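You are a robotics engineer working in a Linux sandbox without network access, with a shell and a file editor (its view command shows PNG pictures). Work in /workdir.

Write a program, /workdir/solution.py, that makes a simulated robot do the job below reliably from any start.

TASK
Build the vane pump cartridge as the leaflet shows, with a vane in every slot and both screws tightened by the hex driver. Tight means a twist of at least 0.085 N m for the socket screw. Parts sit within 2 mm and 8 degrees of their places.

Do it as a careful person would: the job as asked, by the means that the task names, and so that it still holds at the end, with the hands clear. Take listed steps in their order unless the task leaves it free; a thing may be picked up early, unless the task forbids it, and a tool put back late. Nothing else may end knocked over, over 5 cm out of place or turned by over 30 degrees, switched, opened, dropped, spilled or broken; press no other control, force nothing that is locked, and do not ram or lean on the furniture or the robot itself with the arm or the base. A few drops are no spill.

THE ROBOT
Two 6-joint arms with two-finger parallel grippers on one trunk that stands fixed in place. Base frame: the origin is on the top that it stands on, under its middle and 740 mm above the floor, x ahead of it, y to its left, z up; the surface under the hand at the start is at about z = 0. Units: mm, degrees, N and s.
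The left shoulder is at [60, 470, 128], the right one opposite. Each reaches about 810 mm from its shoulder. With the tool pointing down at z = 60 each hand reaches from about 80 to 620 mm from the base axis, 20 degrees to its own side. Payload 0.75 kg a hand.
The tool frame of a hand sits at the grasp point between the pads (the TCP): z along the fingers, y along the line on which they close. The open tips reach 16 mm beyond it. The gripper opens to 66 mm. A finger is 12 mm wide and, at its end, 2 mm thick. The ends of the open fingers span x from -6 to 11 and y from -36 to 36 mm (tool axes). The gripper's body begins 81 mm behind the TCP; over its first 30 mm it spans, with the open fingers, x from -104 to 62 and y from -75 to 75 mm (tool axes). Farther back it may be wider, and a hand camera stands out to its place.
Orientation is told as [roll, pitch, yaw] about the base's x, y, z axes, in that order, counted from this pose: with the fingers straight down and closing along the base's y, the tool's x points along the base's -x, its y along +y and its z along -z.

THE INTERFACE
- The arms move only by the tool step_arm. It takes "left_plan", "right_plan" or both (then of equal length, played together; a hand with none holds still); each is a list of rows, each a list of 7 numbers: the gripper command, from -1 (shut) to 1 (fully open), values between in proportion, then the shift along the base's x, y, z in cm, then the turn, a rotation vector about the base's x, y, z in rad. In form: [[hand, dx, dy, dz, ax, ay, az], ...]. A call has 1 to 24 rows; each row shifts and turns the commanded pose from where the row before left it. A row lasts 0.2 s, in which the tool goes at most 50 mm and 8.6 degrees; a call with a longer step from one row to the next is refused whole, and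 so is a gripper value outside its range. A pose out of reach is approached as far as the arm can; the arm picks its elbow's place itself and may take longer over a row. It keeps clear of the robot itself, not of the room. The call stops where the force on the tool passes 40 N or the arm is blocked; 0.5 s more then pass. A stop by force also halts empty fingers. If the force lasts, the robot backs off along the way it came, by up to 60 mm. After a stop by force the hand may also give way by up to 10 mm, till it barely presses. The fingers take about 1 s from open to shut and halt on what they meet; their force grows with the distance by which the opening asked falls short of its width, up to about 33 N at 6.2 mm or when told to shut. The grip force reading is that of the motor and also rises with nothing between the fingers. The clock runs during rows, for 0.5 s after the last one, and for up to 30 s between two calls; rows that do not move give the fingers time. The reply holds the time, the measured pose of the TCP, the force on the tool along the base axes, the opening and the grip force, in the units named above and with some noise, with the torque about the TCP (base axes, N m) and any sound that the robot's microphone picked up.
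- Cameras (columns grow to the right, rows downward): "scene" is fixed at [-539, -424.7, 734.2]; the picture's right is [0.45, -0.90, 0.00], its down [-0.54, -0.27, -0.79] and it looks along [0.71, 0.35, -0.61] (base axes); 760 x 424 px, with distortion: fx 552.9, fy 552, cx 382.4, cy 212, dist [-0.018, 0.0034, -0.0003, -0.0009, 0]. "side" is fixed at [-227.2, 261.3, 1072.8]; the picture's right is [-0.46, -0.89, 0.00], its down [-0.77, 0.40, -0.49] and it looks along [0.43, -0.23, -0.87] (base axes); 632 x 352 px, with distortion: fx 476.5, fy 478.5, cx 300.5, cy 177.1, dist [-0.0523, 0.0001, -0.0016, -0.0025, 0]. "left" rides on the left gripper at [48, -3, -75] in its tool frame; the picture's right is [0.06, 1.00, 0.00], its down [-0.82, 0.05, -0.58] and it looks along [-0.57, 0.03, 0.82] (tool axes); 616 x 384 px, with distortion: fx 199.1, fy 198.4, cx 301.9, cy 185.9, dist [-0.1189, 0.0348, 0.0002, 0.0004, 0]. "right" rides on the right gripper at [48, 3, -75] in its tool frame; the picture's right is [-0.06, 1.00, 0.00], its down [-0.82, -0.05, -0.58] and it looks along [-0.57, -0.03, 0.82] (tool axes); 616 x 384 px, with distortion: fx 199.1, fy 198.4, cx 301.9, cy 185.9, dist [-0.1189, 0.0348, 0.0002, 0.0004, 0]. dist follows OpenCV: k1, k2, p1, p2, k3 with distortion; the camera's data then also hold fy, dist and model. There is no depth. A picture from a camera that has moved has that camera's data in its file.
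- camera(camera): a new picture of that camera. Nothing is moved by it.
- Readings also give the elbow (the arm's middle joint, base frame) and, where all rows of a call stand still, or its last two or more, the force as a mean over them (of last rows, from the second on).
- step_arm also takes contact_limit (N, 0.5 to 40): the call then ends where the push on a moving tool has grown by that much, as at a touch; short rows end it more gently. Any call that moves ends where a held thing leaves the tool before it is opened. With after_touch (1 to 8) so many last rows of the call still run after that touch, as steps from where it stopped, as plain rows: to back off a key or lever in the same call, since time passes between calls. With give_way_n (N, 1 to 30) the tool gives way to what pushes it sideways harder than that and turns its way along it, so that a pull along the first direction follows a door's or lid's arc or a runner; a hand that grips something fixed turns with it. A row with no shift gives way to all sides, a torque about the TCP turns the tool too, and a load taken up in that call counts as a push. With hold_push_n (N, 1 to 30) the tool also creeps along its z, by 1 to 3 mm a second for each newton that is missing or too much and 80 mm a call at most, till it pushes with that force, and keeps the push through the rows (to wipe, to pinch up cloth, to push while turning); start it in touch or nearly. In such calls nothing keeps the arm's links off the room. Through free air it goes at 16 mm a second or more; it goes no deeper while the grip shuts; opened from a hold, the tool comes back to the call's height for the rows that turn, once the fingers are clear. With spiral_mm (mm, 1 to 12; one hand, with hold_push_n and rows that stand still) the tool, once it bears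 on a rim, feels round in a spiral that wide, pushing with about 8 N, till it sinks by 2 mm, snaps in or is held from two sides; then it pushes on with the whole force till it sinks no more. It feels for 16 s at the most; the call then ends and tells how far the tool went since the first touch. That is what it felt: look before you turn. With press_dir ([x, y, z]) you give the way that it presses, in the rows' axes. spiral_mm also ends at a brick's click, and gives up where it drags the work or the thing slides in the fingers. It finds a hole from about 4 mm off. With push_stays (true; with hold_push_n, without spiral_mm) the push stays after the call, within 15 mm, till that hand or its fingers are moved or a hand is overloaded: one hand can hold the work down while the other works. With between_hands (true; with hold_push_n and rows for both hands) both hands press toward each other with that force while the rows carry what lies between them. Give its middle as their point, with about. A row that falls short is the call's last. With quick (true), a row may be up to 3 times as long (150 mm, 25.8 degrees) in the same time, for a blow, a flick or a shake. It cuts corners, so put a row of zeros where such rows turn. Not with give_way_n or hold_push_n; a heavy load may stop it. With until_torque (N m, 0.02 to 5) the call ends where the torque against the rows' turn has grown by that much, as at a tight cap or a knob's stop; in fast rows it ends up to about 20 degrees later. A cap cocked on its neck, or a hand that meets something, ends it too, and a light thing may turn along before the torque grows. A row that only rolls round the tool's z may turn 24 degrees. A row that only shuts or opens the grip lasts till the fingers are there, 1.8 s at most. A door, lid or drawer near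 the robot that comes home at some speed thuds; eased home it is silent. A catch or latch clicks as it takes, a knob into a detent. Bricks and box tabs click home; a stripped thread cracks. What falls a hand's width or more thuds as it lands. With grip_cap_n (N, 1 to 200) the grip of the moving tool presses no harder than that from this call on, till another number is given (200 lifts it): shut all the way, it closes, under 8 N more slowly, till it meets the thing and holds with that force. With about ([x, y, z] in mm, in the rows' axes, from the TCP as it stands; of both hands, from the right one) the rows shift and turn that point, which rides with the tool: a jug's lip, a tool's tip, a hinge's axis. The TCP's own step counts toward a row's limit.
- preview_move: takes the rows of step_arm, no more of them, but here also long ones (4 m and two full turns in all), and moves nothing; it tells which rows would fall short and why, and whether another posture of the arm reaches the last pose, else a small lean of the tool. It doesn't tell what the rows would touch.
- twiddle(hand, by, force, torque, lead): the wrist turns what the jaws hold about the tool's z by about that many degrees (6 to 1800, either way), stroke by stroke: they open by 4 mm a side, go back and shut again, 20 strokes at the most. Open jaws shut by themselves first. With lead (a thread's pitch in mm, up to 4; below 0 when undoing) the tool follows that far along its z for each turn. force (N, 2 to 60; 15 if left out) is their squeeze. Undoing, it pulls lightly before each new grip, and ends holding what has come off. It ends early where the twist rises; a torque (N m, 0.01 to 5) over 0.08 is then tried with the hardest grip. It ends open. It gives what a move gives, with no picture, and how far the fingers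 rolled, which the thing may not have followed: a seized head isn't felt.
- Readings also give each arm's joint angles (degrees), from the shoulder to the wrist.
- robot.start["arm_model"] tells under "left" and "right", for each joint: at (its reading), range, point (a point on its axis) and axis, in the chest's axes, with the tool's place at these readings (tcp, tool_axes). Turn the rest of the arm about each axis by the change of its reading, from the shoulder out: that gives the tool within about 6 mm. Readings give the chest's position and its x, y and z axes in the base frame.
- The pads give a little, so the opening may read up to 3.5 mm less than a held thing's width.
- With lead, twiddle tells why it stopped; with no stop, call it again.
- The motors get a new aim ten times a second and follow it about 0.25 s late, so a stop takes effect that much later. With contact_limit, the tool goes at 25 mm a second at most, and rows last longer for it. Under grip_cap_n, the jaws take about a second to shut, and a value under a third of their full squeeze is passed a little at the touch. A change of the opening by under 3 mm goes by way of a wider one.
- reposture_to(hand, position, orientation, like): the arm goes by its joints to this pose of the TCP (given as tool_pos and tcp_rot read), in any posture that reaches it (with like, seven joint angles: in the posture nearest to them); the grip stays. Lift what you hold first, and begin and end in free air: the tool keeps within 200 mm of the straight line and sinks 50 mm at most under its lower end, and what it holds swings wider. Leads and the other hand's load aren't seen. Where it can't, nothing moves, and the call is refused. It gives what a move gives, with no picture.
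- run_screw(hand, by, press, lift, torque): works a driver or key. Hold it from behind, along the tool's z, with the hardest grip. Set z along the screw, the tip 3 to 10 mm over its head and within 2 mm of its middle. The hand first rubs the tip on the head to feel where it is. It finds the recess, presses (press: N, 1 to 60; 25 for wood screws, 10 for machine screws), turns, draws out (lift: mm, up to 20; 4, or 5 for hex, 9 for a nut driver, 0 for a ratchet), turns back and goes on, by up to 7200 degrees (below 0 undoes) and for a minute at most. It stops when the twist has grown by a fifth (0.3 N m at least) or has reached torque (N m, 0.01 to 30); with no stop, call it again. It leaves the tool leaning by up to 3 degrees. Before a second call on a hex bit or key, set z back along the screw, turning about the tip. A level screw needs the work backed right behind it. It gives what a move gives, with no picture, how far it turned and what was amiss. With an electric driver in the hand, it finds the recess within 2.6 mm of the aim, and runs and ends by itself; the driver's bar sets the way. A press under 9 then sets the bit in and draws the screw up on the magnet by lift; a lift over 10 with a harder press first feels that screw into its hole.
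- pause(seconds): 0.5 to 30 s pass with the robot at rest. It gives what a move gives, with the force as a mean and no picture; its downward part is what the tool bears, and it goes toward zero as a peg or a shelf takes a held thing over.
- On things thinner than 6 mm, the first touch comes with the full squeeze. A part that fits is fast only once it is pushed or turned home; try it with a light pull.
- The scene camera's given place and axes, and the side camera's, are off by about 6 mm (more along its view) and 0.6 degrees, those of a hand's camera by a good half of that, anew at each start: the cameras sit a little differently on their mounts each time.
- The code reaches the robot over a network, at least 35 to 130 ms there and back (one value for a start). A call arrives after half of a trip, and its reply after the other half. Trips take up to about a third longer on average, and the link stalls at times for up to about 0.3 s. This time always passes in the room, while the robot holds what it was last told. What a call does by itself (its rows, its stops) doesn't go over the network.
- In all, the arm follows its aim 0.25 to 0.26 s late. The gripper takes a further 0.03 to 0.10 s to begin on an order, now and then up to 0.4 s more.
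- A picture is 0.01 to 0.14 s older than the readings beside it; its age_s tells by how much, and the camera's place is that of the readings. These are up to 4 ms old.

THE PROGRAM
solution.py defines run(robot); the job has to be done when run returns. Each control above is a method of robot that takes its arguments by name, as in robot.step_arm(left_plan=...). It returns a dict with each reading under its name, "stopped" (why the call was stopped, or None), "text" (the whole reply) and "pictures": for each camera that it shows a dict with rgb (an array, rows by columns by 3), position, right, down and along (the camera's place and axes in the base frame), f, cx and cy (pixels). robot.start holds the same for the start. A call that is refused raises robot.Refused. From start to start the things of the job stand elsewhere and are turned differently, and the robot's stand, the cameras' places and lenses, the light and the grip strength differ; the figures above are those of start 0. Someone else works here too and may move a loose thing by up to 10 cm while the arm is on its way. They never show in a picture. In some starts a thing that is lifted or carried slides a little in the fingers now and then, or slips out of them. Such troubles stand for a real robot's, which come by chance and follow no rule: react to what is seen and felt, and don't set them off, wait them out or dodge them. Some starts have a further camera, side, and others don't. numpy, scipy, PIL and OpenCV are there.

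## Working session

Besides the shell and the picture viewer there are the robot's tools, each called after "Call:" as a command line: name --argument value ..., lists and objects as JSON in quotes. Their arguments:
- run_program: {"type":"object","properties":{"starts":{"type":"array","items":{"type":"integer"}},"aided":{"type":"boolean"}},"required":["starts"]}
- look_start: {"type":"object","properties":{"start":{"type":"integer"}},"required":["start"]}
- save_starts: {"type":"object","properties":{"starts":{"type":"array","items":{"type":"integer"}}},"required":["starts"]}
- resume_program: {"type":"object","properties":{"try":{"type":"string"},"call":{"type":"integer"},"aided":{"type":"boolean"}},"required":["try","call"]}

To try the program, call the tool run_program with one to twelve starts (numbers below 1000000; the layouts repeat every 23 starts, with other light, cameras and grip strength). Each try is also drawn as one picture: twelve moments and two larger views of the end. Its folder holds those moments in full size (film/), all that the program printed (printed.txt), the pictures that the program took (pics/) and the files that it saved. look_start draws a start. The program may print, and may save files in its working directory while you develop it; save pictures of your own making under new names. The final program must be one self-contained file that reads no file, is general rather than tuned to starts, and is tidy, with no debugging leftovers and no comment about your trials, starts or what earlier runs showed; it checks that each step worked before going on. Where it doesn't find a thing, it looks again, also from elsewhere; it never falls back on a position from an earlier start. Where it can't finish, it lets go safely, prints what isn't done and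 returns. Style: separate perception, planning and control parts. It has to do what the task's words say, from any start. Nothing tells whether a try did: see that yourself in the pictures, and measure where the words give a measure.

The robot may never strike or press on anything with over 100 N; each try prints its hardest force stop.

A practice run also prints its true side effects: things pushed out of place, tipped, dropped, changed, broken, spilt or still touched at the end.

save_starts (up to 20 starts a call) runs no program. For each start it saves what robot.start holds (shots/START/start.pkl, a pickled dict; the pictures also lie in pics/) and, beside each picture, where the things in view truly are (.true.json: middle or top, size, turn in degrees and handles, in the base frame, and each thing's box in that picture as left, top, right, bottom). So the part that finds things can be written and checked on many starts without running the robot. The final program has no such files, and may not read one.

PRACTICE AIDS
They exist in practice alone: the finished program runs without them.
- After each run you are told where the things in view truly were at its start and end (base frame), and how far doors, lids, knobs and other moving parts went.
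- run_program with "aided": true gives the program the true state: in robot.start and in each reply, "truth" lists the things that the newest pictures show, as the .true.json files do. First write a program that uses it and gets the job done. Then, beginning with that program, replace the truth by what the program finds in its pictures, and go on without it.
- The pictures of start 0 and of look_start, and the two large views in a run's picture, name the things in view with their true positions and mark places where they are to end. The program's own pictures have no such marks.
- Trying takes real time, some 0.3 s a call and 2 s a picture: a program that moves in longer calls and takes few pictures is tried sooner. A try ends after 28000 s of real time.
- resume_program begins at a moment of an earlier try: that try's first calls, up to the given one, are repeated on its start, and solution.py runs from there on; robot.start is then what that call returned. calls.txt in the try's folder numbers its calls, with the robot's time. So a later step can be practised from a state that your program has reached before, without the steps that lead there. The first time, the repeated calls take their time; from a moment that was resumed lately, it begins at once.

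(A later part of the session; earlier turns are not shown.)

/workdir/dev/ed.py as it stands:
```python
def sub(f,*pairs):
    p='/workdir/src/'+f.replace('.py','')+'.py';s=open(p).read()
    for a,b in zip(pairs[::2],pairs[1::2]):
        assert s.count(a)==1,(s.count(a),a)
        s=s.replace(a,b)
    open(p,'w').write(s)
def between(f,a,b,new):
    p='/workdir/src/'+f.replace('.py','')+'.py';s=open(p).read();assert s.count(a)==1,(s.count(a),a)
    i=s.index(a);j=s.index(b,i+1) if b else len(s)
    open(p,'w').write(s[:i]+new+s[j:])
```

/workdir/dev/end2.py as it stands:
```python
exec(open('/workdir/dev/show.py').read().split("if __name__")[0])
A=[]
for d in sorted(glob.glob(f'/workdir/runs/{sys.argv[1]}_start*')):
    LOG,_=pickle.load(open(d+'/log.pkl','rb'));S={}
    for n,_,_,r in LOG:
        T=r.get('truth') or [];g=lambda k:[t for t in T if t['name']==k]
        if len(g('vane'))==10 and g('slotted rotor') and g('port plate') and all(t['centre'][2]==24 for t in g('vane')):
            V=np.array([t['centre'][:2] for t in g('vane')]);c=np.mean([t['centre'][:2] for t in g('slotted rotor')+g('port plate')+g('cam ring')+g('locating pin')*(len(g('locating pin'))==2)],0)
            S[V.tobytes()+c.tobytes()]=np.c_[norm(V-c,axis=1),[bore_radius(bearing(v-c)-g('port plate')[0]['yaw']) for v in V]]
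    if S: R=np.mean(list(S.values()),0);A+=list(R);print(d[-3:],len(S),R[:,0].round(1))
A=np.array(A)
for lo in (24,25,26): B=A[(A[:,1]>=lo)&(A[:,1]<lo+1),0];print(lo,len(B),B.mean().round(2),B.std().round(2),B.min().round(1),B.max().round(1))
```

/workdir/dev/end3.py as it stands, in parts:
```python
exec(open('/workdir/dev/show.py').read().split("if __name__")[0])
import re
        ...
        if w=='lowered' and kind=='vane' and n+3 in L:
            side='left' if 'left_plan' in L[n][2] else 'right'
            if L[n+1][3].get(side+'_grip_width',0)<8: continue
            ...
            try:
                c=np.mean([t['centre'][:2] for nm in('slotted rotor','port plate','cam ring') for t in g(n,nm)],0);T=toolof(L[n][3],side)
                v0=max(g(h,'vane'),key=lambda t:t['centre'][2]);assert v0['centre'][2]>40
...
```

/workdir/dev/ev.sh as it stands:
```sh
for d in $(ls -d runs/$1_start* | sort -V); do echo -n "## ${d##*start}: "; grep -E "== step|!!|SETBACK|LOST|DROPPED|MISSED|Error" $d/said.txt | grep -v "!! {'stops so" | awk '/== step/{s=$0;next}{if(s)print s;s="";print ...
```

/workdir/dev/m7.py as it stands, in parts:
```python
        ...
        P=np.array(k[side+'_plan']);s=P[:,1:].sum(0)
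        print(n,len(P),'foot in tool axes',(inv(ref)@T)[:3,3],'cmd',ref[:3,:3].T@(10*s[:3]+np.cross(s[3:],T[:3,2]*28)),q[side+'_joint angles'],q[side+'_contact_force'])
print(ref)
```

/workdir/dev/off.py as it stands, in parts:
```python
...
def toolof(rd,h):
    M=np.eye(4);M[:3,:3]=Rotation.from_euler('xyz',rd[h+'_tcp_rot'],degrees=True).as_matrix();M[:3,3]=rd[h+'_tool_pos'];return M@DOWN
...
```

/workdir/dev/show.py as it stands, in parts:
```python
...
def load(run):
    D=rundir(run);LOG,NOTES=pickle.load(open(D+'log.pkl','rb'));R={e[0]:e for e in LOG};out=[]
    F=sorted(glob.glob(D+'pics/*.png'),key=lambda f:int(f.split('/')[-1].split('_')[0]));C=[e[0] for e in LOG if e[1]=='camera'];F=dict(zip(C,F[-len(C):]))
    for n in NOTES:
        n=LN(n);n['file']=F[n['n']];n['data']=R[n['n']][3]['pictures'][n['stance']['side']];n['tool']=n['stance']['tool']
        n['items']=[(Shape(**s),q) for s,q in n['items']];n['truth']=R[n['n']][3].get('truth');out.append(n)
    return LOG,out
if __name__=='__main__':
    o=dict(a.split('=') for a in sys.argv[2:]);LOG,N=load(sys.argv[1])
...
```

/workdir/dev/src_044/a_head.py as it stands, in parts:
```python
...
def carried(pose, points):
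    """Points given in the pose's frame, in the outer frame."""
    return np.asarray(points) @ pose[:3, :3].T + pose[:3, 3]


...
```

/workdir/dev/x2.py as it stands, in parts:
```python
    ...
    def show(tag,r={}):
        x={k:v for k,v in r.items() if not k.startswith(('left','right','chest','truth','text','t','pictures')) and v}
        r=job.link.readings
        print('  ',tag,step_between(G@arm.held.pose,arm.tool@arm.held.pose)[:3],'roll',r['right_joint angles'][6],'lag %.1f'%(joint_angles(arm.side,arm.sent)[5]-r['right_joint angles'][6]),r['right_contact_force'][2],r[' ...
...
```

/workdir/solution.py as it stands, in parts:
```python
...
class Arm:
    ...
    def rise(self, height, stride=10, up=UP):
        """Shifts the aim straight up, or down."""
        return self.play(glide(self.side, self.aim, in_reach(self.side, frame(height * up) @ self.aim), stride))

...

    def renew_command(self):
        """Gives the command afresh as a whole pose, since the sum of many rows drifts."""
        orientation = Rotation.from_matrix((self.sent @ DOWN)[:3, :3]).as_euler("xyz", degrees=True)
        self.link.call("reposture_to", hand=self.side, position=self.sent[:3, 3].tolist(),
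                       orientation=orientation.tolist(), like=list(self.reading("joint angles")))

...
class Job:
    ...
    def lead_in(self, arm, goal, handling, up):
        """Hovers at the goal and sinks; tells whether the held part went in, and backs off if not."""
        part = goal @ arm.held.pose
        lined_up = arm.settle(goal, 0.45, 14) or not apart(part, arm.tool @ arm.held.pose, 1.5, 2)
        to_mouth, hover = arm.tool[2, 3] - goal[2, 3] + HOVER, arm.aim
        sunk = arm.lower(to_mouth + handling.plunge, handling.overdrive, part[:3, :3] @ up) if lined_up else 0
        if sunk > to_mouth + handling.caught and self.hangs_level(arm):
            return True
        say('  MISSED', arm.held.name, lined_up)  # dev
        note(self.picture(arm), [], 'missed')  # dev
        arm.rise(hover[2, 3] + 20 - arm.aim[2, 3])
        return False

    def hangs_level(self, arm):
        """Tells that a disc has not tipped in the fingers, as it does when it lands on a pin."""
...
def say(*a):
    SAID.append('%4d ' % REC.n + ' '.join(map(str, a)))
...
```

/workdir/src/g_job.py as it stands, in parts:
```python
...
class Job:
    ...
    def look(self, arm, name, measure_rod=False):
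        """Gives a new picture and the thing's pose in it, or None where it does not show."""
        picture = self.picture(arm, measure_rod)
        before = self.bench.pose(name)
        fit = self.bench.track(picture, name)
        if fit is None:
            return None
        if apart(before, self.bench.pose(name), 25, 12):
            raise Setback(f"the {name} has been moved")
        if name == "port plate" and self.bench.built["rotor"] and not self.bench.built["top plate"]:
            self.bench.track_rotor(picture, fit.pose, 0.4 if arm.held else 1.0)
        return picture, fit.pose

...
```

```bash
cd /workdir && cat > dev/v1.py <<'E'
exec(open('/workdir/dev/show.py').read().split("if __name__")[0])
for d,n in [('045_start115',332),('045_start115',355),('045_start120',205),('045_start125',357)]:
    LOG,_=pickle.load(open(f'/workdir/runs/{d}/log.pkl','rb'));L={e[0]:e for e in LOG}
    side='left' if 'left_plan' in L[n][2] else 'right'
    g=lambda k,name:[t for t in L[k][3]['truth'] if t['name']==name]
    v0=max(g(n,'vane'),key=lambda t:t['centre'][2]);c=np.array(g(n,'port plate')[0]['centre'][:2]);u=(v0['centre'][:2]-c);u=u/norm(u)
    print(d,side,u.round(2))
    for k in range(n-6,n+4):
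        try:
            v=min(g(k,'vane'),key=lambda t:norm(np.subtract(t['centre'],v0['centre'])[:2]));T=toolof(L[k][3],side)
            print(k,L[k][1],v['centre'],v['yaw'],v['tilt'],'r %.1f'%norm(v['centre'][:2]-c),g(k,'port plate')[0]['centre'],g(k,'slotted rotor')[0]['centre'],g(k,'slotted rotor')[0]['yaw'],'foot %.1f'%((carried(T,(3.4,0,28))[:2]-c)@u), 'side %.1f'%np.cross(u,carried(T,(3.4,0,28))[:2]-c),L[k][3][side+'_contact_force'],L[k][3][side+'_joint angles'])
        except Exception as e: print(k,e)
E
python3 dev/v1.py 2>&1 | grep -v Deprec | cut -c1-240
```

```text
  print(k,L[k][1],v['centre'],v['yaw'],v['tilt'],'r %.1f'%norm(v['centre'][:2]-c),g(k,'port plate')[0]['centre'],g(k,'slotted rotor')[0]['centre'],g(k,'slotted rotor')[0]['yaw'],'foot %.1f'%((carried(T,(3.4,0,28))[:2]-c)@u), 'side %.1f'%np.
045_start115 right [-0.99 -0.16]
326 step_arm [134.0, 17.0, 48.0] -168.0 0 r 19.2 [153.0, 20.0, 16.0] [153.0, 20.0, 24.0] -60.0 foot 20.0 side 0.2 [0.3, 2.3, 4.6] [80.4, 31.3, 0.0, 75.0, 1.5, 74.0, 69.5]
327 step_arm [134.0, 17.0, 47.0] -168.0 0 r 19.2 [153.0, 20.0, 16.0] [153.0, 20.0, 24.0] -60.0 foot 20.0 side 0.7 [0.3, -0.5, 4.3] [80.4, 31.3, 0.0, 75.4, 1.5, 73.7, 69.5]
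328 step_arm [134.0, 16.0, 48.0] -168.0 0 r 19.4 [153.0, 20.0, 16.0] [153.0, 20.0, 24.0] -60.0 foot 20.1 side 1.2 [-0.7, 1.3, 4.4] [80.4, 30.9, 0.0, 75.7, 1.5, 73.6, 69.5]
329 step_arm [135.0, 17.0, 48.0] -168.0 0 r 18.2 [153.0, 20.0, 16.0] [153.0, 20.0, 24.0] -60.0 foot 19.0 side 0.4 [0.4, 1.3, 4.3] [80.3, 31.4, 0.0, 75.0, 1.5, 74.0, 69.4]
330 step_arm [135.0, 17.0, 42.0] -167.0 0 r 18.2 [153.0, 20.0, 16.0] [153.0, 20.0, 24.0] -60.0 foot 18.8 side 1.0 [0.3, 1.7, 5.2] [80.3, 31.7, 0.0, 75.6, 1.5, 73.2, 69.3]
331 step_arm [135.0, 17.0, 38.0] -168.0 0 r 18.2 [153.0, 20.0, 16.0] [153.0, 20.0, 24.0] -60.0 foot 18.5 side 0.6 [-0.1, 1.1, 3.7] [80.2, 32.1, 0.0, 75.9, 1.5, 72.6, 69.3]
332 step_arm [135.0, 17.0, 33.0] -167.0 0 r 18.2 [153.0, 20.0, 16.0] [153.0, 20.0, 24.0] -61.0 foot 18.2 side 0.8 [-0.5, 1.8, 3.7] [80.2, 32.4, 0.0, 76.3, 1.5, 71.8, 69.3]
333 step_arm [133.0, 16.0, 24.0] -171.0 0 r 20.4 [153.0, 20.0, 16.0] [153.0, 20.0, 24.0] -61.0 foot 18.5 side 0.8 [0.7, 3.2, 4.4] [80.2, 32.4, 0.0, 76.5, 1.5, 71.6, 69.3]
334 step_arm [133.0, 16.0, 24.0] -171.0 0 r 20.4 [153.0, 20.0, 16.0] [153.0, 20.0, 24.0] -61.0 foot 18.0 side -0.0 [-0.7, 1.6, -7.5] [80.1, 30.3, 0.0, 71.8, 1.5, 78.5, 69.2]
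335 step_arm [133.0, 16.0, 24.0] -171.0 0 r 20.4 [153.0, 20.0, 16.0] [153.0, 20.0, 24.0] -61.0 foot 17.4 side -0.8 [1.8, 12.3, -2.1] [80.1, 30.0, 0.0, 71.7, 1.5, 78.4, 69.4]
045_start115 right [-0.71 -0.71]
349 'right_tcp_rot'
350 step_arm [142.0, 6.0, 53.0] 48.0 0 r 17.8 [153.0, 20.0, 16.0] [153.0, 20.0, 24.0] -61.0 foot 19.9 side 1.4 [1.0, 2.2, 4.9] [79.5, 29.5, 0.0, 77.7, 1.5, 73.3, 33.5]
351 'right_tcp_rot'
352 step_arm [141.0, 7.0, 47.0] 48.0 0 r 17.7 [153.0, 20.0, 16.0] [153.0, 20.0, 24.0] -61.0 foot 20.1 side 0.5 [0.7, 3.2, 5.3] [79.7, 30.2, 0.0, 77.7, 1.4, 73.0, 33.4]
353 step_arm [141.0, 7.0, 42.0] 48.0 0 r 17.7 [153.0, 20.0, 16.0] [153.0, 20.0, 24.0] -61.0 foot 19.4 side -0.3 [-0.3, -0.6, 5.5] [79.7, 30.7, 0.0, 77.7, 1.4, 72.5, 33.3]
354 step_arm [140.0, 7.0, 36.0] 48.0 0 r 18.4 [153.0, 20.0, 16.0] [153.0, 20.0, 24.0] -61.0 foot 19.8 side -0.0 [0.2, 0.2, 4.9] [79.8, 31.2, 0.0, 78.2, 1.4, 71.7, 33.3]
355 step_arm [140.0, 7.0, 34.0] 48.0 1 r 18.4 [153.0, 20.0, 16.0] [153.0, 20.0, 24.0] -61.0 foot 19.8 side -0.2 [0.0, -1.1, 4.5] [79.8, 31.5, 0.0, 78.2, 1.4, 71.5, 33.3]
356 step_arm [139.0, 6.0, 24.0] 45.0 0 r 19.8 [153.0, 20.0, 16.0] [153.0, 20.0, 24.0] -61.0 foot 19.7 side -0.4 [1.3, 4.9, 1.6] [79.8, 31.5, 0.0, 78.2, 1.4, 71.4, 33.3]
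357 step_arm [139.0, 6.0, 24.0] 45.0 0 r 19.8 [153.0, 20.0, 16.0] [153.0, 20.0, 24.0] -61.0 foot 19.2 side -0.7 [0.3, 2.3, -7.2] [79.7, 29.1, 0.0, 74.0, 1.4, 77.8, 33.3]
358 step_arm [139.0, 6.0, 24.0] 45.0 0 r 19.8 [153.0, 20.0, 16.0] [153.0, 20.0, 24.0] -61.0 foot 18.7 side -0.7 [0.6, 7.2, -4.1] [79.7, 29.0, 0.0, 73.9, 1.4, 77.9, 33.3]
045_start120 right [-0.62 -0.79]
199 'right_tcp_rot'
200 step_arm [127.0, -81.0, 55.0] 50.0 0 r 20.0 [139.0, -65.0, 16.0] [139.0, -65.0, 24.0] -166.0 foot 10.6 side -9.1 [0.8, 0.6, 4.6] [82.0, 14.6, 0.0, 101.3, -2.9, 62.3, 28.5]
201 'right_tcp_rot'
202 step_arm [127.0, -80.0, 48.0] 50.0 0 r 19.2 [139.0, -65.0, 16.0] [139.0, -65.0, 24.0] -166.0 foot 9.8 side -10.1 [-0.1, 1.3, 4.4] [82.1, 14.9, 0.0, 102.1, -3.0, 60.6, 28.7]
203 step_arm [128.0, -80.0, 43.0] 50.0 0 r 18.6 [139.0, -65.0, 16.0] [139.0, -65.0, 24.0] -166.0 foot 9.0 side -9.3 [-0.2, 0.9, 4.5] [81.9, 15.4, 0.0, 102.6, -3.0, 59.6, 28.7]
204 step_arm [128.0, -79.0, 36.0] 50.0 0 r 17.8 [139.0, -65.0, 16.0] [139.0, -65.0, 24.0] -165.0 foot 8.9 side -9.6 [0.0, 2.0, 4.2] [81.9, 16.1, 0.0, 103.0, -3.0, 58.5, 28.7]
205 step_arm [128.0, -79.0, 33.0] 50.0 0 r 17.8 [139.0, -65.0, 16.0] [139.0, -65.0, 24.0] -165.0 foot 8.7 side -9.5 [-1.0, -1.6, 6.3] [81.9, 16.4, 0.0, 103.0, -3.0, 58.3, 28.7]
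206 step_arm [127.0, -81.0, 24.0] 51.0 0 r 20.0 [139.0, -65.0, 16.0] [139.0, -65.0, 24.0] -165.0 foot 8.5 side -10.2 [-1.7, -1.4, 7.2] [82.0, 16.4, 0.0, 103.0, -3.0, 58.2, 28.7]
207 step_arm [127.0, -81.0, 24.0] 51.0 0 r 20.0 [139.0, -65.0, 16.0] [139.0, -65.0, 24.0] -165.0 foot 5.8 side -8.6 [-0.2, 1.3, -5.8] [81.7, 13.4, 0.0, 98.8, -3.0, 65.5, 28.1]
208 step_arm [127.0, -81.0, 24.0] 51.0 0 r 20.0 [139.0, -65.0, 16.0] [139.0, -65.0, 24.0] -165.0 foot 5.7 side -8.8 [0.8, 6.1, -3.4] [81.7, 13.1, 0.0, 98.8, -3.0, 65.6, 28.1]
045_start125 right [-0.68 -0.73]
351 step_arm [132.0, 13.0, 53.0] 50.0 0 r 18.4 [144.0, 27.0, 16.0] [144.0, 27.0, 24.0] -22.0 foot 18.8 side -0.9 [0.7, 2.7, 5.5] [80.7, 30.7, 0.0, 76.0, 1.7, 73.4, 31.0]
352 'right_tcp_rot'
353 step_arm [132.0, 13.0, 47.0] 50.0 0 r 18.4 [144.0, 27.0, 16.0] [144.0, 27.0, 24.0] -22.0 foot 18.8 side -1.6 [0.9, 2.0, 4.7] [80.9, 31.1, 0.0, 76.5, 1.5, 72.4, 31.1]
354 step_arm [132.0, 13.0, 47.0] 51.0 0 r 18.4 [144.0, 27.0, 16.0] [144.0, 27.0, 24.0] -22.0 foot 19.0 side -1.4 [0.6, 3.0, 4.0] [80.9, 30.9, 0.0, 76.7, 1.5, 72.2, 30.7]
355 step_arm [132.0, 13.0, 40.0] 51.0 0 r 18.4 [144.0, 27.0, 16.0] [144.0, 27.0, 24.0] -23.0 foot 18.8 side -1.4 [0.0, 1.2, 3.7] [80.9, 31.4, 0.0, 77.2, 1.5, 71.3, 30.7]
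356 step_arm [132.0, 14.0, 34.0] 51.0 0 r 17.7 [144.0, 27.0, 16.0] [144.0, 27.0, 24.0] -23.0 foot 18.2 side -1.4 [0.3, 1.6, 5.2] [80.8, 32.1, 0.0, 77.4, 1.5, 70.6, 30.7]
357 step_arm [132.0, 14.0, 33.0] 51.0 0 r 17.7 [144.0, 27.0, 16.0] [144.0, 27.0, 24.0] -23.0 foot 18.1 side -1.5 [1.6, 6.4, 11.9] [80.8, 32.1, 0.0, 77.5, 1.5, 70.4, 30.7]
358 step_arm [131.0, 12.0, 24.0] 50.0 0 r 19.8 [144.0, 27.0, 16.0] [144.0, 27.0, 24.0] -23.0 foot 18.1 side -1.5 [1.3, 3.4, 0.4] [80.8, 32.0, 0.0, 77.5, 1.5, 70.4, 30.7]
359 step_arm [131.0, 12.0, 24.0] 50.0 0 r 19.8 [144.0, 27.0, 16.0] [144.0, 27.0, 24.0] -23.0 foot 17.9 side -2.1 [-1.1, 2.2, -7.2] [80.8, 30.1, 0.0, 73.1, 1.6, 77.0, 30.7]
360 step_arm [131.0, 12.0, 24.0] 50.0 0 r 19.8 [144.0, 27.0, 16.0] [144.0, 27.0, 24.0] -23.0 foot 17.3 side -2.1 [1.3, 7.7, -3.9] [80.8, 29.9, 0.0, 73.1, 1.5, 77.0, 30.7]
```

```bash
cd /workdir && for r in 042 043 044; do python3 dev/end3.py $r; done 2>&1 | cut -c1-200; cat dev/show.py | head -40; grep -h -A12 '"vane"' start0/pics/*.true.json | head -30
```

```text
24 -1 32 [18.48 18.41 18.28 18.27 33.38  0.34  0.02] [0.55 0.56 0.52 0.53 0.78 0.47 0.4 ]
24 1 12 [17.72 18.05 18.47 18.4  33.33  0.33  0.35] [0.3  0.43 0.32 0.45 0.85 0.47 0.28]
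25.6 -1 40 [18.69 18.89 18.94 18.93 33.5   0.15  0.04] [0.59 0.86 0.83 0.84 0.67 0.36 0.66]
25.6 1 26 [18.45 18.79 18.91 18.91 33.65  0.27  0.24] [0.66 0.71 0.68 0.68 0.68 0.44 0.43]
('/042_start81', 234) [27.   1.  19.  20.  20.  20.  34.   0.   0.8]
('/042_start81', 471) [26.  -1.  19.1 20.5 20.5 20.5 34.   0.   1.5]
('/042_start82', 231) [27.  -1.  19.2 20.5 20.5 20.5 34.   0.   0.4]
('/042_start84', 249) [26.1 -1.  18.8 19.7 20.7 20.7 35.   0.   1.4]
('/042_start87', 218) [27.   1.  19.4 19.6 20.6 20.6 34.   1.   0.7]
('/042_start87', 442) [26.1 -1.  18.9 21.  20.4 20.4 32.   0.   1.1]
('/042_start89', 211) [27.  -1.  19.6 19.  20.4 20.4 34.   1.  -0.1]
('/042_start90', 481) [26.  -1.  19.4 20.2 20.2 20.2 33.   0.  -0.1]
24 -1 36 [18.41 18.46 18.55 18.57 33.19  0.22 -0.04] [0.63 0.57 0.55 0.55 0.7  0.48 0.46]
24 1 12 [17.96 18.43 18.71 18.71 34.    0.17  0.34] [0.49 0.41 0.55 0.55 0.58 0.37 0.4 ]
25.6 -1 43 [18.99 18.94 18.86 18.87 33.33  0.16  0.05] [0.61 0.87 0.84 0.84 0.71 0.37 0.56]
25.6 1 28 [18.34 18.53 18.72 18.72 33.54  0.11 -0.03] [0.69 0.75 0.82 0.82 0.68 0.31 0.55]
('043_start100', 465) [26.1 -1.  19.1 19.1 20.3 20.3 33.   0.  -0. ]
('043_start101', 320) [27.  -1.  19.7 20.5 20.5 20.5 33.   0.   1. ]
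('043_start102', 331) [26.   1.  18.6 20.8 20.8 20.8 34.   0.   1.6]
('/043_start93', 308) [26.1 -1.  19.1 20.  20.  20.  33.   0.   0.4]
('/043_start93', 453) [26.1  1.  18.3 17.9 21.4 21.4 34.   1.  -0.7]
('/043_start95', 441) [26.  -1.  19.  19.8 20.7 20.7 33.   1.   0.2]
('/043_start97', 296) [26.1 -1.  19.6 20.8 20.5 20.5 33.   0.  -0.2]
('/043_start98', 390) [27.  -1.  20.  20.  20.  20.  34.   0.   0.6]
24 -1 38 [18.54 18.45 18.44 18.44 33.45  0.26 -0.06] [0.45 0.53 0.42 0.42 0.59 0.44 0.43]
24 1 10 [17.86 18.15 18.21 18.21 33.2   0.1   0.38] [0.6  0.44 0.53 0.53 0.6  0.3  0.33]
25.6 -1 43 [18.83 18.79 18.8  18.81 33.37  0.16 -0.1 ] [0.61 0.7  0.6  0.6  0.78 0.37 0.48]
25.6 1 29 [18.44 18.69 18.84 18.84 33.55  0.45  0.31] [0.48 0.53 0.65 0.65 0.62 0.5  0.44]
('044_start105', 390) [27.   1.  18.6 17.9 20.  20.  32.   0.  -0.2]
('044_start105', 545) [25.7 -1.  20.1 20.1 20.  20.  33.   0.  -0. ]
('044_start109', 337) [27.   1.  18.6 19.4 20.8 20.8 33.   1.   1.2]
exec(open('/workdir/dev/off.py').read())
import zlib,json
def say(*a): 
    if VERB: print(*a)
VERB=1
def note(*a): pass
def rundir(run): return glob.glob(f'/workdir/runs/{run.replace("s","_start") if "_" not in run else run}{"" if "s" in run else "*"}')[0].rstrip('/')+'/'
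class LN(dict):
    def __missing__(n,k):
        d=dict(n['data']);d['rgb']=cv2.imread(n['file'])[...,::-1]
        p=Picture(d,n['camera'],Stance(**n['stance']));p.free=np.unpackbits(np.frombuffer(zlib.decompress(n['free']),np.uint8)).reshape(p.free.shape);return p
def load(run):
    D=rundir(run);LOG,NOTES=pickle.load(open(D+'log.pkl','rb'));R={e[0]:e for e in LOG};out=[]
    F=sorted(glob.glob(D+'pics/*.png'),key=lambda f:int(f.split('/')[-1].split('_')[0]));C=[e[0] for e in LOG if e[1]=='camera'];F=dict(zip(C,F[-len(C):]))
    for n in NOTES:
        n=LN(n);n['file']=F[n['n']];n['data']=R[n['n']][3]['pictures'][n['stance']['side']];n['tool']=n['stance']['tool']
        n['items']=[(Shape(**s),q) for s,q in n['items']];n['truth']=R[n['n']][3].get('truth');out.append(n)
    return LOG,out
if __name__=='__main__':
    o=dict(a.split('=') for a in sys.argv[2:]);LOG,N=load(sys.argv[1])
    lo,hi=map(int,o.get('r','0,99999').split(','));N=[n for n in N if lo<=n['n']<=hi]
    if 'n' in o: N=[n for n in N if str(n['n']) in o['n'].split(',')]
    box=tuple(map(int,o.get('box','185,20,425,220').split(',')))
    grid([draw(n['pic'],n['items'] if 'raw' not in o else [],box,float(o.get('sc',1.5)),label=str(n['n'])+' '+n['tag']) for n in N[:int(o.get('max',16))]],int(o.get('cols',4)))grep: start0/pics/*.true.json: No such file or directory
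```

```bash
cd /workdir && cp -r src dev/src_045 && python3 - <<'E'
exec(open('dev/ed.py').read())
sub('f_control','''    def renew_command(self):''','''    def ease_off(self, way):
        """Edges along a way till the held part has just come away from what it was pressed against."""
        way, start = way / norm(way), self.tool @ self.held.pose
        for _ in range(7):
            self.rise(0.4, up=way)
            say('   eased', (self.tool @ self.held.pose - start)[:3, 3] @ way, (self.tool @ self.held.pose - start)[:3, 3])  # dev
            if (self.tool @ self.held.pose - start)[:3, 3] @ way > 0.35:
                break

    def renew_command(self):''')
sub('g_job','''        if sunk > to_mouth + handling.caught and self.hangs_level(arm):
''','''        if sunk > to_mouth + handling.caught and self.hangs_level(arm):
            if norm(up[:2]) > 0.1:  # let go under a push, a vane would spring outward
                arm.ease_off(part[:3, :2] @ up[:2])
''')
E
grep -n -A14 "^def glide\|^def eased\|^def in_reach" src/e_plan.py; python3 mk.py last=17; tail -3 solution.py
```

```text
48:def glide(side, start, end, stride, turn_stride=7.5):
49-    """Even steps from one tool pose to the other, without the first."""
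50-    yaw = swing(side, start, end)
51-    step = step_between(start, turned(end, -yaw))
52-    count = int(max(norm(step[:3]) / stride, (abs(yaw) + norm(step[3:])) / turn_stride)) + 1
53-    return [turned(nudged(start, step * share), yaw * share) for share in np.arange(1, count + 1) / count]
54-
55-
56:def eased(side, start, end):
57-    """A step, cut finer where the arm is nearly straight and its elbow would have to hurry."""
58-    near, far = sorted(stretch(side, tool) for tool in (start, end))
59-    count = int((far - near) * (UPPER_ARM + FOREARM) / max(6.0, 75 * (1 - far ** 2))) + 1
60-    return [nudged(start, step_between(start, end) * part / count) for part in range(1, count)] + [end]
61-
62-
63-def bulk(bench, name, worked_on):
64-    """A thing as obstacles in its own frame; of the thing worked on, only what stands out."""
65-    def posts(sockets, radius, length):
66-        return [(*socket[:2, 3], radius, 0, socket[2, 3] + length) for socket in sockets]
67-
68-    if name == "screw block":
69-        driver = posts(bench.stock["hex driver"], HANDLE_RADIUS + 1, DRIVER_LENGTH)
70-        return driver if worked_on else (
--
87:def in_reach(side, tool, most=0.985):
88-    """The pose, drawn toward the shoulder as far as need be."""
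89-    inward = polar(3, bearing(SHOULDERS[side] - tool[:3, 3]))
90-    for _ in range(100):
91-        if stretch(side, tool) > most:
92-            tool = upright(*inward) @ tool
93-    return tool
94-
95-
96-class Planner:
97-    """Judges poses and finds ways among the things on the bench.
98-
99-    Beyond the span of the things along x, room is left for a leaflet that leans away.
100-    """
101-
def BEFORE(job): pass
LAST=17
STATE=None
```

Call:
run_program --starts '[115,116,119,120,121,125]' --aided true

```text
start 115: the program ran to its end; ended at 760 s after 481 calls; force stops 0; side effects: none; picture: runs/046_start115/film.png
truly, at the start (base frame, mm): port plate middle [130.0, 37.0, 16.0], turned -100.0 degrees; cam ring middle [246.0, -66.0, 10.0], turned -98.0 degrees; slotted rotor middle [79.0, 187.0, 10.0], turned -2.0 degrees; top plate middle [181.0, 172.0, 12.0], turned -164.0 degrees; vane middle [86.0, -96.0, 14.0], turned -35.0 degrees; vane middle [67.0, -124.0, 14.0], turned -35.0 degrees; vane middle [47.0, -151.0, 14.0], turned -35.0 degrees; vane middle [27.0, -179.0, 14.0], turned -35.0 degrees; vane middle [8.0, -207.0, 14.0], turned -35.0 degrees; vane middle [120.0, -120.0, 14.0], turned -35.0 degrees; vane middle [101.0, -148.0, 14.0], turned -35.0 degrees; vane middle [81.0, -176.0, 14.0], turned -35.0 degrees; vane middle [62.0, -203.0, 14.0], turned -35.0 degrees; vane middle [42.0, -231.0, 14.0], turned -35.0 degrees; locating pin middle [213.0, -179.0, 24.0], turned -87.0 degrees; locating pin middle [215.0, -217.0, 24.0], turned -87.0 degrees
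truly, at the end (base frame, mm): port plate middle [152.0, 23.0, 16.0], turned -130.0 degrees; cam ring middle [152.0, 23.0, 24.0], turned 50.0 degrees; slotted rotor middle [152.0, 23.0, 24.0], turned -21.0 degrees; top plate middle [181.0, 172.0, 12.0], turned -164.0 degrees; vane middle [164.0, 37.0, 24.0], turned 50.0 degrees; vane middle [142.0, 39.0, 24.0], turned -58.0 degrees; vane middle [162.0, 7.0, 24.0], turned -58.0 degrees; vane middle [170.0, 28.0, 24.0], turned -165.0 degrees; vane middle [153.0, 42.0, 24.0], turned 85.0 degrees; vane middle [135.0, 30.0, 24.0], turned -22.0 degrees; vane middle [134.0, 18.0, 24.0], turned 14.0 degrees; vane middle [140.0, 9.0, 24.0], turned 50.0 degrees; vane middle [151.0, 4.0, 24.0], turned -93.0 degrees; vane middle [169.0, 16.0, 24.0], turned -22.0 degrees; locating pin middle [149.0, 57.0, 24.0], turned -60.0 degrees; locating pin middle [155.0, -11.0, 24.0], turned 138.0 degrees
done 481 759.4
real 675 cpu 73

start 116: the program ran to its end; ended at 698 s after 459 calls; force stops 0; side effects: none; picture: runs/046_start116/film.png
truly, at the start (base frame, mm): port plate middle [176.0, 24.0, 16.0], turned -167.0 degrees; cam ring middle [224.0, -116.0, 10.0], turned 35.0 degrees; slotted rotor middle [250.0, -302.0, 10.0], turned -20.0 degrees; top plate middle [-3.0, -184.0, 12.0], turned 131.0 degrees; vane middle [162.0, 167.0, 14.0], turned 150.0 degrees; vane middle [179.0, 197.0, 14.0], turned 150.0 degrees; vane middle [196.0, 226.0, 14.0], turned 150.0 degrees; vane middle [213.0, 256.0, 14.0], turned 150.0 degrees; vane middle [230.0, 285.0, 14.0], turned 150.0 degrees; vane middle [126.0, 188.0, 14.0], turned 150.0 degrees; vane middle [143.0, 218.0, 14.0], turned 150.0 degrees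; vane middle [160.0, 247.0, 14.0], turned 150.0 degrees; vane middle [177.0, 277.0, 14.0], turned 150.0 degrees; vane middle [194.0, 306.0, 14.0], turned 150.0 degrees; locating pin middle [28.0, 150.0, 24.0], turned 93.0 degrees; locating pin middle [26.0, 188.0, 24.0], turned 93.0 degrees
truly, at the end (base frame, mm): port plate middle [177.0, 23.0, 16.0], turned -167.0 degrees; cam ring middle [177.0, 23.0, 24.0], turned 13.0 degrees; slotted rotor middle [177.0, 23.0, 24.0], turned -58.0 degrees; top plate middle [-3.0, -184.0, 12.0], turned 131.0 degrees; vane middle [176.0, 5.0, 24.0], turned 86.0 degrees; vane middle [187.0, 8.0, 24.0], turned 121.0 degrees; vane middle [196.0, 28.0, 24.0], turned -168.0 degrees; vane middle [178.0, 42.0, 24.0], turned -95.0 degrees; vane middle [159.0, 30.0, 24.0], turned 158.0 degrees; vane middle [159.0, 18.0, 24.0], turned 14.0 degrees; vane middle [166.0, 9.0, 24.0], turned -130.0 degrees; vane middle [195.0, 16.0, 24.0], turned 158.0 degrees; vane middle [189.0, 37.0, 24.0], turned -130.0 degrees; vane middle [167.0, 39.0, 24.0], turned 125.0 degrees; locating pin middle [159.0, -6.0, 24.0], turned 29.0 degrees; locating pin middle [195.0, 52.0, 24.0], turned -125.0 degrees
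done 459 697.6
real 628 cpu 66

start 119: the program ran to its end; ended at 800 s after 535 calls; force stops 0; side effects: none; picture: runs/046_start119/film.png
truly, at the start (base frame, mm): port plate middle [116.0, 28.0, 16.0], turned -19.0 degrees; cam ring middle [270.0, 189.0, 10.0], turned -176.0 degrees; slotted rotor middle [120.0, 275.0, 10.0], turned -79.0 degrees; top plate middle [-5.0, 235.0, 12.0], turned -87.0 degrees; vane middle [5.0, -159.0, 14.0], turned 23.0 degrees; vane middle [18.0, -191.0, 14.0], turned 23.0 degrees; vane middle [31.0, -222.0, 14.0], turned 23.0 degrees; vane middle [44.0, -253.0, 14.0], turned 23.0 degrees; vane middle [57.0, -285.0, 14.0], turned 23.0 degrees; vane middle [43.0, -143.0, 14.0], turned 23.0 degrees; vane middle [56.0, -175.0, 14.0], turned 23.0 degrees; vane middle [70.0, -206.0, 14.0], turned 23.0 degrees; vane middle [83.0, -237.0, 14.0], turned 23.0 degrees; vane middle [96.0, -269.0, 14.0], turned 23.0 degrees; locating pin middle [187.0, -86.0, 24.0], turned -83.0 degrees; locating pin middle [192.0, -123.0, 24.0], turned -83.0 degrees
truly, at the end (base frame, mm): port plate middle [144.0, 26.0, 16.0], turned 50.0 degrees; cam ring middle [144.0, 25.0, 24.0], turned -130.0 degrees; slotted rotor middle [144.0, 26.0, 24.0], turned -93.0 degrees; top plate middle [-5.0, 235.0, 12.0], turned -87.0 degrees; vane middle [127.0, 32.0, 24.0], turned -21.0 degrees; vane middle [127.0, 21.0, 24.0], turned -166.0 degrees; vane middle [132.0, 10.0, 24.0], turned 51.0 degrees; vane middle [154.0, 10.0, 24.0], turned -57.0 degrees; vane middle [156.0, 40.0, 24.0], turned 51.0 degrees; vane middle [143.0, 7.0, 24.0], turned 87.0 degrees; vane middle [161.0, 19.0, 24.0], turned -21.0 degrees; vane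 middle [163.0, 31.0, 24.0], turned 15.0 degrees; vane middle [134.0, 41.0, 24.0], turned 122.0 degrees; vane middle [145.0, 44.0, 24.0], turned -93.0 degrees; locating pin middle [141.0, 59.0, 24.0], turned -43.0 degrees; locating pin middle [147.0, -8.0, 24.0], turned 110.0 degrees
done 535 800.0
real 689 cpu 75

start 120: the program ran to its end; ended at 757 s after 503 calls; force stops 0; side effects: none; picture: runs/046_start120/film.png
truly, at the start (base frame, mm): port plate middle [210.0, -118.0, 16.0], turned -84.0 degrees; cam ring middle [12.0, 118.0, 10.0], turned -31.0 degrees; slotted rotor middle [202.0, -2.0, 10.0], turned -125.0 degrees; top plate middle [207.0, 102.0, 12.0], turned 72.0 degrees; vane middle [39.0, -153.0, 14.0], turned 4.0 degrees; vane middle [42.0, -187.0, 14.0], turned 4.0 degrees; vane middle [44.0, -221.0, 14.0], turned 4.0 degrees; vane middle [47.0, -254.0, 14.0], turned 4.0 degrees; vane middle [49.0, -288.0, 14.0], turned 4.0 degrees; vane middle [81.0, -150.0, 14.0], turned 4.0 degrees; vane middle [84.0, -184.0, 14.0], turned 4.0 degrees; vane middle [86.0, -217.0, 14.0], turned 4.0 degrees; vane middle [89.0, -251.0, 14.0], turned 4.0 degrees; vane middle [91.0, -285.0, 14.0], turned 4.0 degrees; locating pin middle [260.0, -227.0, 24.0], turned -109.0 degrees; locating pin middle [248.0, -262.0, 24.0], turned -109.0 degrees
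truly, at the end (base frame, mm): port plate middle [139.0, -69.0, 16.0], turned -132.0 degrees; cam ring middle [139.0, -69.0, 24.0], turned 48.0 degrees; slotted rotor middle [139.0, -69.0, 24.0], turned -169.0 degrees; top plate middle [207.0, 102.0, 12.0], turned 72.0 degrees; vane middle [148.0, -85.0, 24.0], turned -61.0 degrees; vane middle [156.0, -77.0, 24.0], turned -25.0 degrees; vane middle [157.0, -66.0, 24.0], turned 11.0 degrees; vane middle [152.0, -56.0, 24.0], turned -134.0 degrees; vane middle [126.0, -83.0, 24.0], turned 46.0 degrees; vane middle [141.0, -51.0, 24.0], turned 83.0 degrees; vane middle [130.0, -53.0, 24.0], turned 119.0 degrees; vane middle [122.0, -61.0, 24.0], turned 155.0 degrees; vane middle [121.0, -72.0, 24.0], turned 11.0 degrees; vane middle [137.0, -88.0, 24.0], turned 83.0 degrees; locating pin middle [141.0, -103.0, 24.0], turned 127.0 degrees; locating pin middle [137.0, -35.0, 24.0], turned -72.0 degrees
done 503 757.3
real 696 cpu 73

start 121: the program ran to its end; ended at 713 s after 484 calls; force stops 0; side effects: none; picture: runs/046_start121/film.png
truly, at the start (base frame, mm): port plate middle [215.0, -20.0, 16.0], turned -52.0 degrees; cam ring middle [35.0, 131.0, 10.0], turned 38.0 degrees; slotted rotor middle [179.0, 178.0, 10.0], turned -90.0 degrees; top plate middle [153.0, 327.0, 12.0], turned -25.0 degrees; vane middle [55.0, -150.0, 14.0], turned 11.0 degrees; vane middle [61.0, -184.0, 14.0], turned 11.0 degrees; vane middle [68.0, -217.0, 14.0], turned 11.0 degrees; vane middle [74.0, -250.0, 14.0], turned 11.0 degrees; vane middle [81.0, -284.0, 14.0], turned 11.0 degrees; vane middle [96.0, -142.0, 14.0], turned 11.0 degrees; vane middle [102.0, -175.0, 14.0], turned 11.0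 degrees; vane middle [109.0, -209.0, 14.0], turned 11.0 degrees; vane middle [116.0, -242.0, 14.0], turned 11.0 degrees; vane middle [122.0, -275.0, 14.0], turned 11.0 degrees; locating pin middle [188.0, -174.0, 24.0], turned -64.0 degrees; locating pin middle [205.0, -208.0, 24.0], turned -64.0 degrees
truly, at the end (base frame, mm): port plate middle [216.0, -17.0, 16.0], turned -139.0 degrees; cam ring middle [215.0, -17.0, 24.0], turned 41.0 degrees; slotted rotor middle [215.0, -17.0, 24.0], turned -142.0 degrees; top plate middle [153.0, 327.0, 12.0], turned -25.0 degrees; vane middle [209.0, 0.0, 24.0], turned 111.0 degrees; vane middle [199.0, -7.0, 24.0], turned -33.0 degrees; vane middle [196.0, -18.0, 24.0], turned 3.0 degrees; vane middle [200.0, -29.0, 24.0], turned 39.0 degrees; vane middle [230.0, -6.0, 24.0], turned 38.0 degrees; vane middle [210.0, -35.0, 24.0], turned -105.0 degrees; vane middle [222.0, -34.0, 24.0], turned -70.0 degrees; vane middle [230.0, -27.0, 24.0], turned -35.0 degrees; vane middle [234.0, -17.0, 24.0], turned 2.0 degrees; vane middle [221.0, 1.0, 24.0], turned 75.0 degrees; locating pin middle [218.0, 17.0, 24.0], turned -58.0 degrees; locating pin middle [213.0, -51.0, 24.0], turned 42.0 degrees
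done 484 713.3
real 623 cpu 70

start 125: the program ran to its end; ended at 888 s after 572 calls; force stops 0; side effects: none; picture: runs/046_start125/film.png
truly, at the start (base frame, mm): port plate middle [115.0, 34.0, 16.0], turned 6.0 degrees; cam ring middle [108.0, 177.0, 10.0], turned -120.0 degrees; slotted rotor middle [54.0, 319.0, 10.0], turned -17.0 degrees; top plate middle [248.0, 144.0, 12.0], turned 164.0 degrees; vane middle [52.0, -127.0, 14.0], turned 24.0 degrees; vane middle [66.0, -158.0, 14.0], turned 24.0 degrees; vane middle [80.0, -189.0, 14.0], turned 24.0 degrees; vane middle [93.0, -220.0, 14.0], turned 24.0 degrees; vane middle [107.0, -251.0, 14.0], turned 24.0 degrees; vane middle [90.0, -110.0, 14.0], turned 24.0 degrees; vane middle [104.0, -141.0, 14.0], turned 24.0 degrees; vane middle [118.0, -172.0, 14.0], turned 24.0 degrees; vane middle [132.0, -203.0, 14.0], turned 24.0 degrees; vane middle [146.0, -234.0, 14.0], turned 24.0 degrees; locating pin middle [226.0, -68.0, 24.0], turned -86.0 degrees; locating pin middle [229.0, -105.0, 24.0], turned -86.0 degrees
truly, at the end (base frame, mm): port plate middle [147.0, 23.0, 16.0], turned 50.0 degrees; cam ring middle [147.0, 23.0, 24.0], turned -131.0 degrees; slotted rotor middle [147.0, 24.0, 24.0], turned -20.0 degrees; top plate middle [248.0, 144.0, 12.0], turned 164.0 degrees; vane middle [158.0, 38.0, 24.0], turned 53.0 degrees; vane middle [127.0, 18.0, 24.0], turned -163.0 degrees; vane middle [136.0, 9.0, 24.0], turned 52.0 degrees; vane middle [164.0, 17.0, 24.0], turned -20.0 degrees; vane middle [130.0, 30.0, 24.0], turned -20.0 degrees; vane middle [148.0, 42.0, 24.0], turned 89.0 degrees; vane middle [158.0, 8.0, 24.0], turned -56.0 degrees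; vane middle [165.0, 29.0, 24.0], turned 17.0 degrees; vane middle [147.0, 5.0, 24.0], turned 88.0 degrees; vane middle [137.0, 39.0, 24.0], turned -56.0 degrees; locating pin middle [145.0, 57.0, 24.0], turned -51.0 degrees; locating pin middle [150.0, -11.0, 24.0], turned 109.0 degrees
done 572 888.0
real 759 cpu 76
```

```bash
cd /workdir && python3 dev/end2.py 046; bash dev/ev.sh 046; grep -h eased runs/046_start11[56]/said.txt | cut -c1-70 | head -50
```

```text
115 1 [18.4 18.9 18.9 18.7 19.  18.4 18.7 18.4 19.  18.4]
116 1 [18.  18.  19.6 19.  19.3 18.7 17.8 19.3 18.4 18.9]
119 1 [18.2 17.6 19.7 18.5 18.7 18.6 18.2 19.8 18.4 18.4]
120 1 [18.4 18.8 18.2 18.4 19.1 18.1 18.4 18.8 18.2 19.1]
121 1 [18.2 19.2 19.4 19.5 18.3 18.8 18.2 17.7 18.6 18.9]
125 1 [18.3 20.9 18.1 17.9 18.5 18.8 18.6 18.7 18.2 18.8]
24 24 18.47 0.37 17.7 19.2
25 15 18.73 0.71 17.8 20.9
26 21 18.81 0.55 17.6 19.8
## 115:  [10 vane ] 292 MISSED vane True
## 116: 
## 119: 
## 120:  [9 vane ] 271 MISSED vane True
## 121: 
## 125:  [13 vane ] 443 MISSED vane True
 202    eased 0.0 [0. 0. 0.]
 203    eased -0.09826918261877889 [-0.1  -0.04  0.13]
 204    eased 0.3212905440386829 [-0.1   0.53  0.13]
 205    eased 0.5941918291691902 [-0.06  0.86  0.02]
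 238    eased 0.0 [0. 0. 0.]
 239    eased -0.09507155951560697 [-0.01 -0.09  0.01]
 240    eased -0.0859306470381389 [-0.08 -0.07  0.03]
 241    eased -0.0859306470381389 [-0.08 -0.07  0.03]
 242    eased 0.013068436247657501 [-0.08  0.03  0.03]
 243    eased -0.13310688137786783 [-0.09 -0.12  0.04]
 244    eased -0.13310688137786783 [-0.09 -0.12  0.04]
 328    eased 0.0 [0. 0. 0.]
 329    eased 0.0 [0. 0. 0.]
 330    eased 0.0 [0. 0. 0.]
 331    eased 0.0 [0. 0. 0.]
 332    eased 0.016125605512234485 [ 0.  -0.1  0. ]
 333    eased 0.03175885748663353 [ 0.01 -0.25  0.  ]
 334    eased 0.30986786940510264 [-0.23 -0.5   0.11]
 361    eased 0.18823737242958152 [-0.03 -0.24 -0.39]
 362    eased 0.551659208133898 [ 0.   -0.77 -0.99]
 390    eased 0.131024515229213 [ 0.2  -0.15 -0.29]
 391    eased 0.32917605931768584 [ 0.2  -0.35 -0.39]
 392    eased 0.6187519425890533 [ 0.2  -0.65 -1.09]
 470    eased 0.003329599126018102 [ 0.   0.  -0.1]
 471    eased -0.09386636716856384 [-0.1  0.  -0.1]
 472    eased -0.09430896528004556 [-0.08 -0.09 -0.1 ]
 473    eased -0.021264325471624424 [-0.01 -0.05 -0.09]
 474    eased -0.045626907941416724 [-0.04 -0.05 -0.09]
 475    eased 0.18490664906236293 [-0.01  0.85  0.01]
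 476    eased 0.18490664906236293 [-0.01  0.85  0.01]
 178    eased 0.0 [0. 0. 0.]
 179    eased 0.0 [0. 0. 0.]
 180    eased -0.0964206452937652 [0.1 0.  0. ]
 181    eased -0.0964206452937652 [0.1 0.  0. ]
 182    eased -0.0964206452937652 [0.1 0.  0. ]
 183    eased -0.07107542258978113 [ 0.11 -0.15 -0.  ]
 184    eased -0.07107542258978113 [ 0.11 -0.15 -0.  ]
 216    eased 0.0 [0. 0. 0.]
 217    eased 0.07353410481805973 [-0.01 -0.1  -0.  ]
 218    eased 0.2905623612431507 [ 0.44 -0.8  -0.11]
 219    eased 0.3637329529317073 [ 0.44 -0.9  -0.11]
 299    eased 0.0 [0. 0. 0.]
 300    eased 0.0015059083207446993 [0.  0.  0.1]
 301    eased -0.009489182033418921 [-0.01  0.01  0.11]
 302    eased -0.009489182033418921 [-0.01  0.01  0.11]
 303    eased 0.05591672979785535 [-0.03 -0.24  0.01]
 304    eased 0.09174051276987137 [-0.03 -0.34  0.11]
 305    eased 0.817486469722834 [ 0.52 -0.95  0.2 ]
 333    eased 0.0 [0. 0. 0.]
 334    eased -0.027569921661613497 [ 0.  -0.1  0. ]
```

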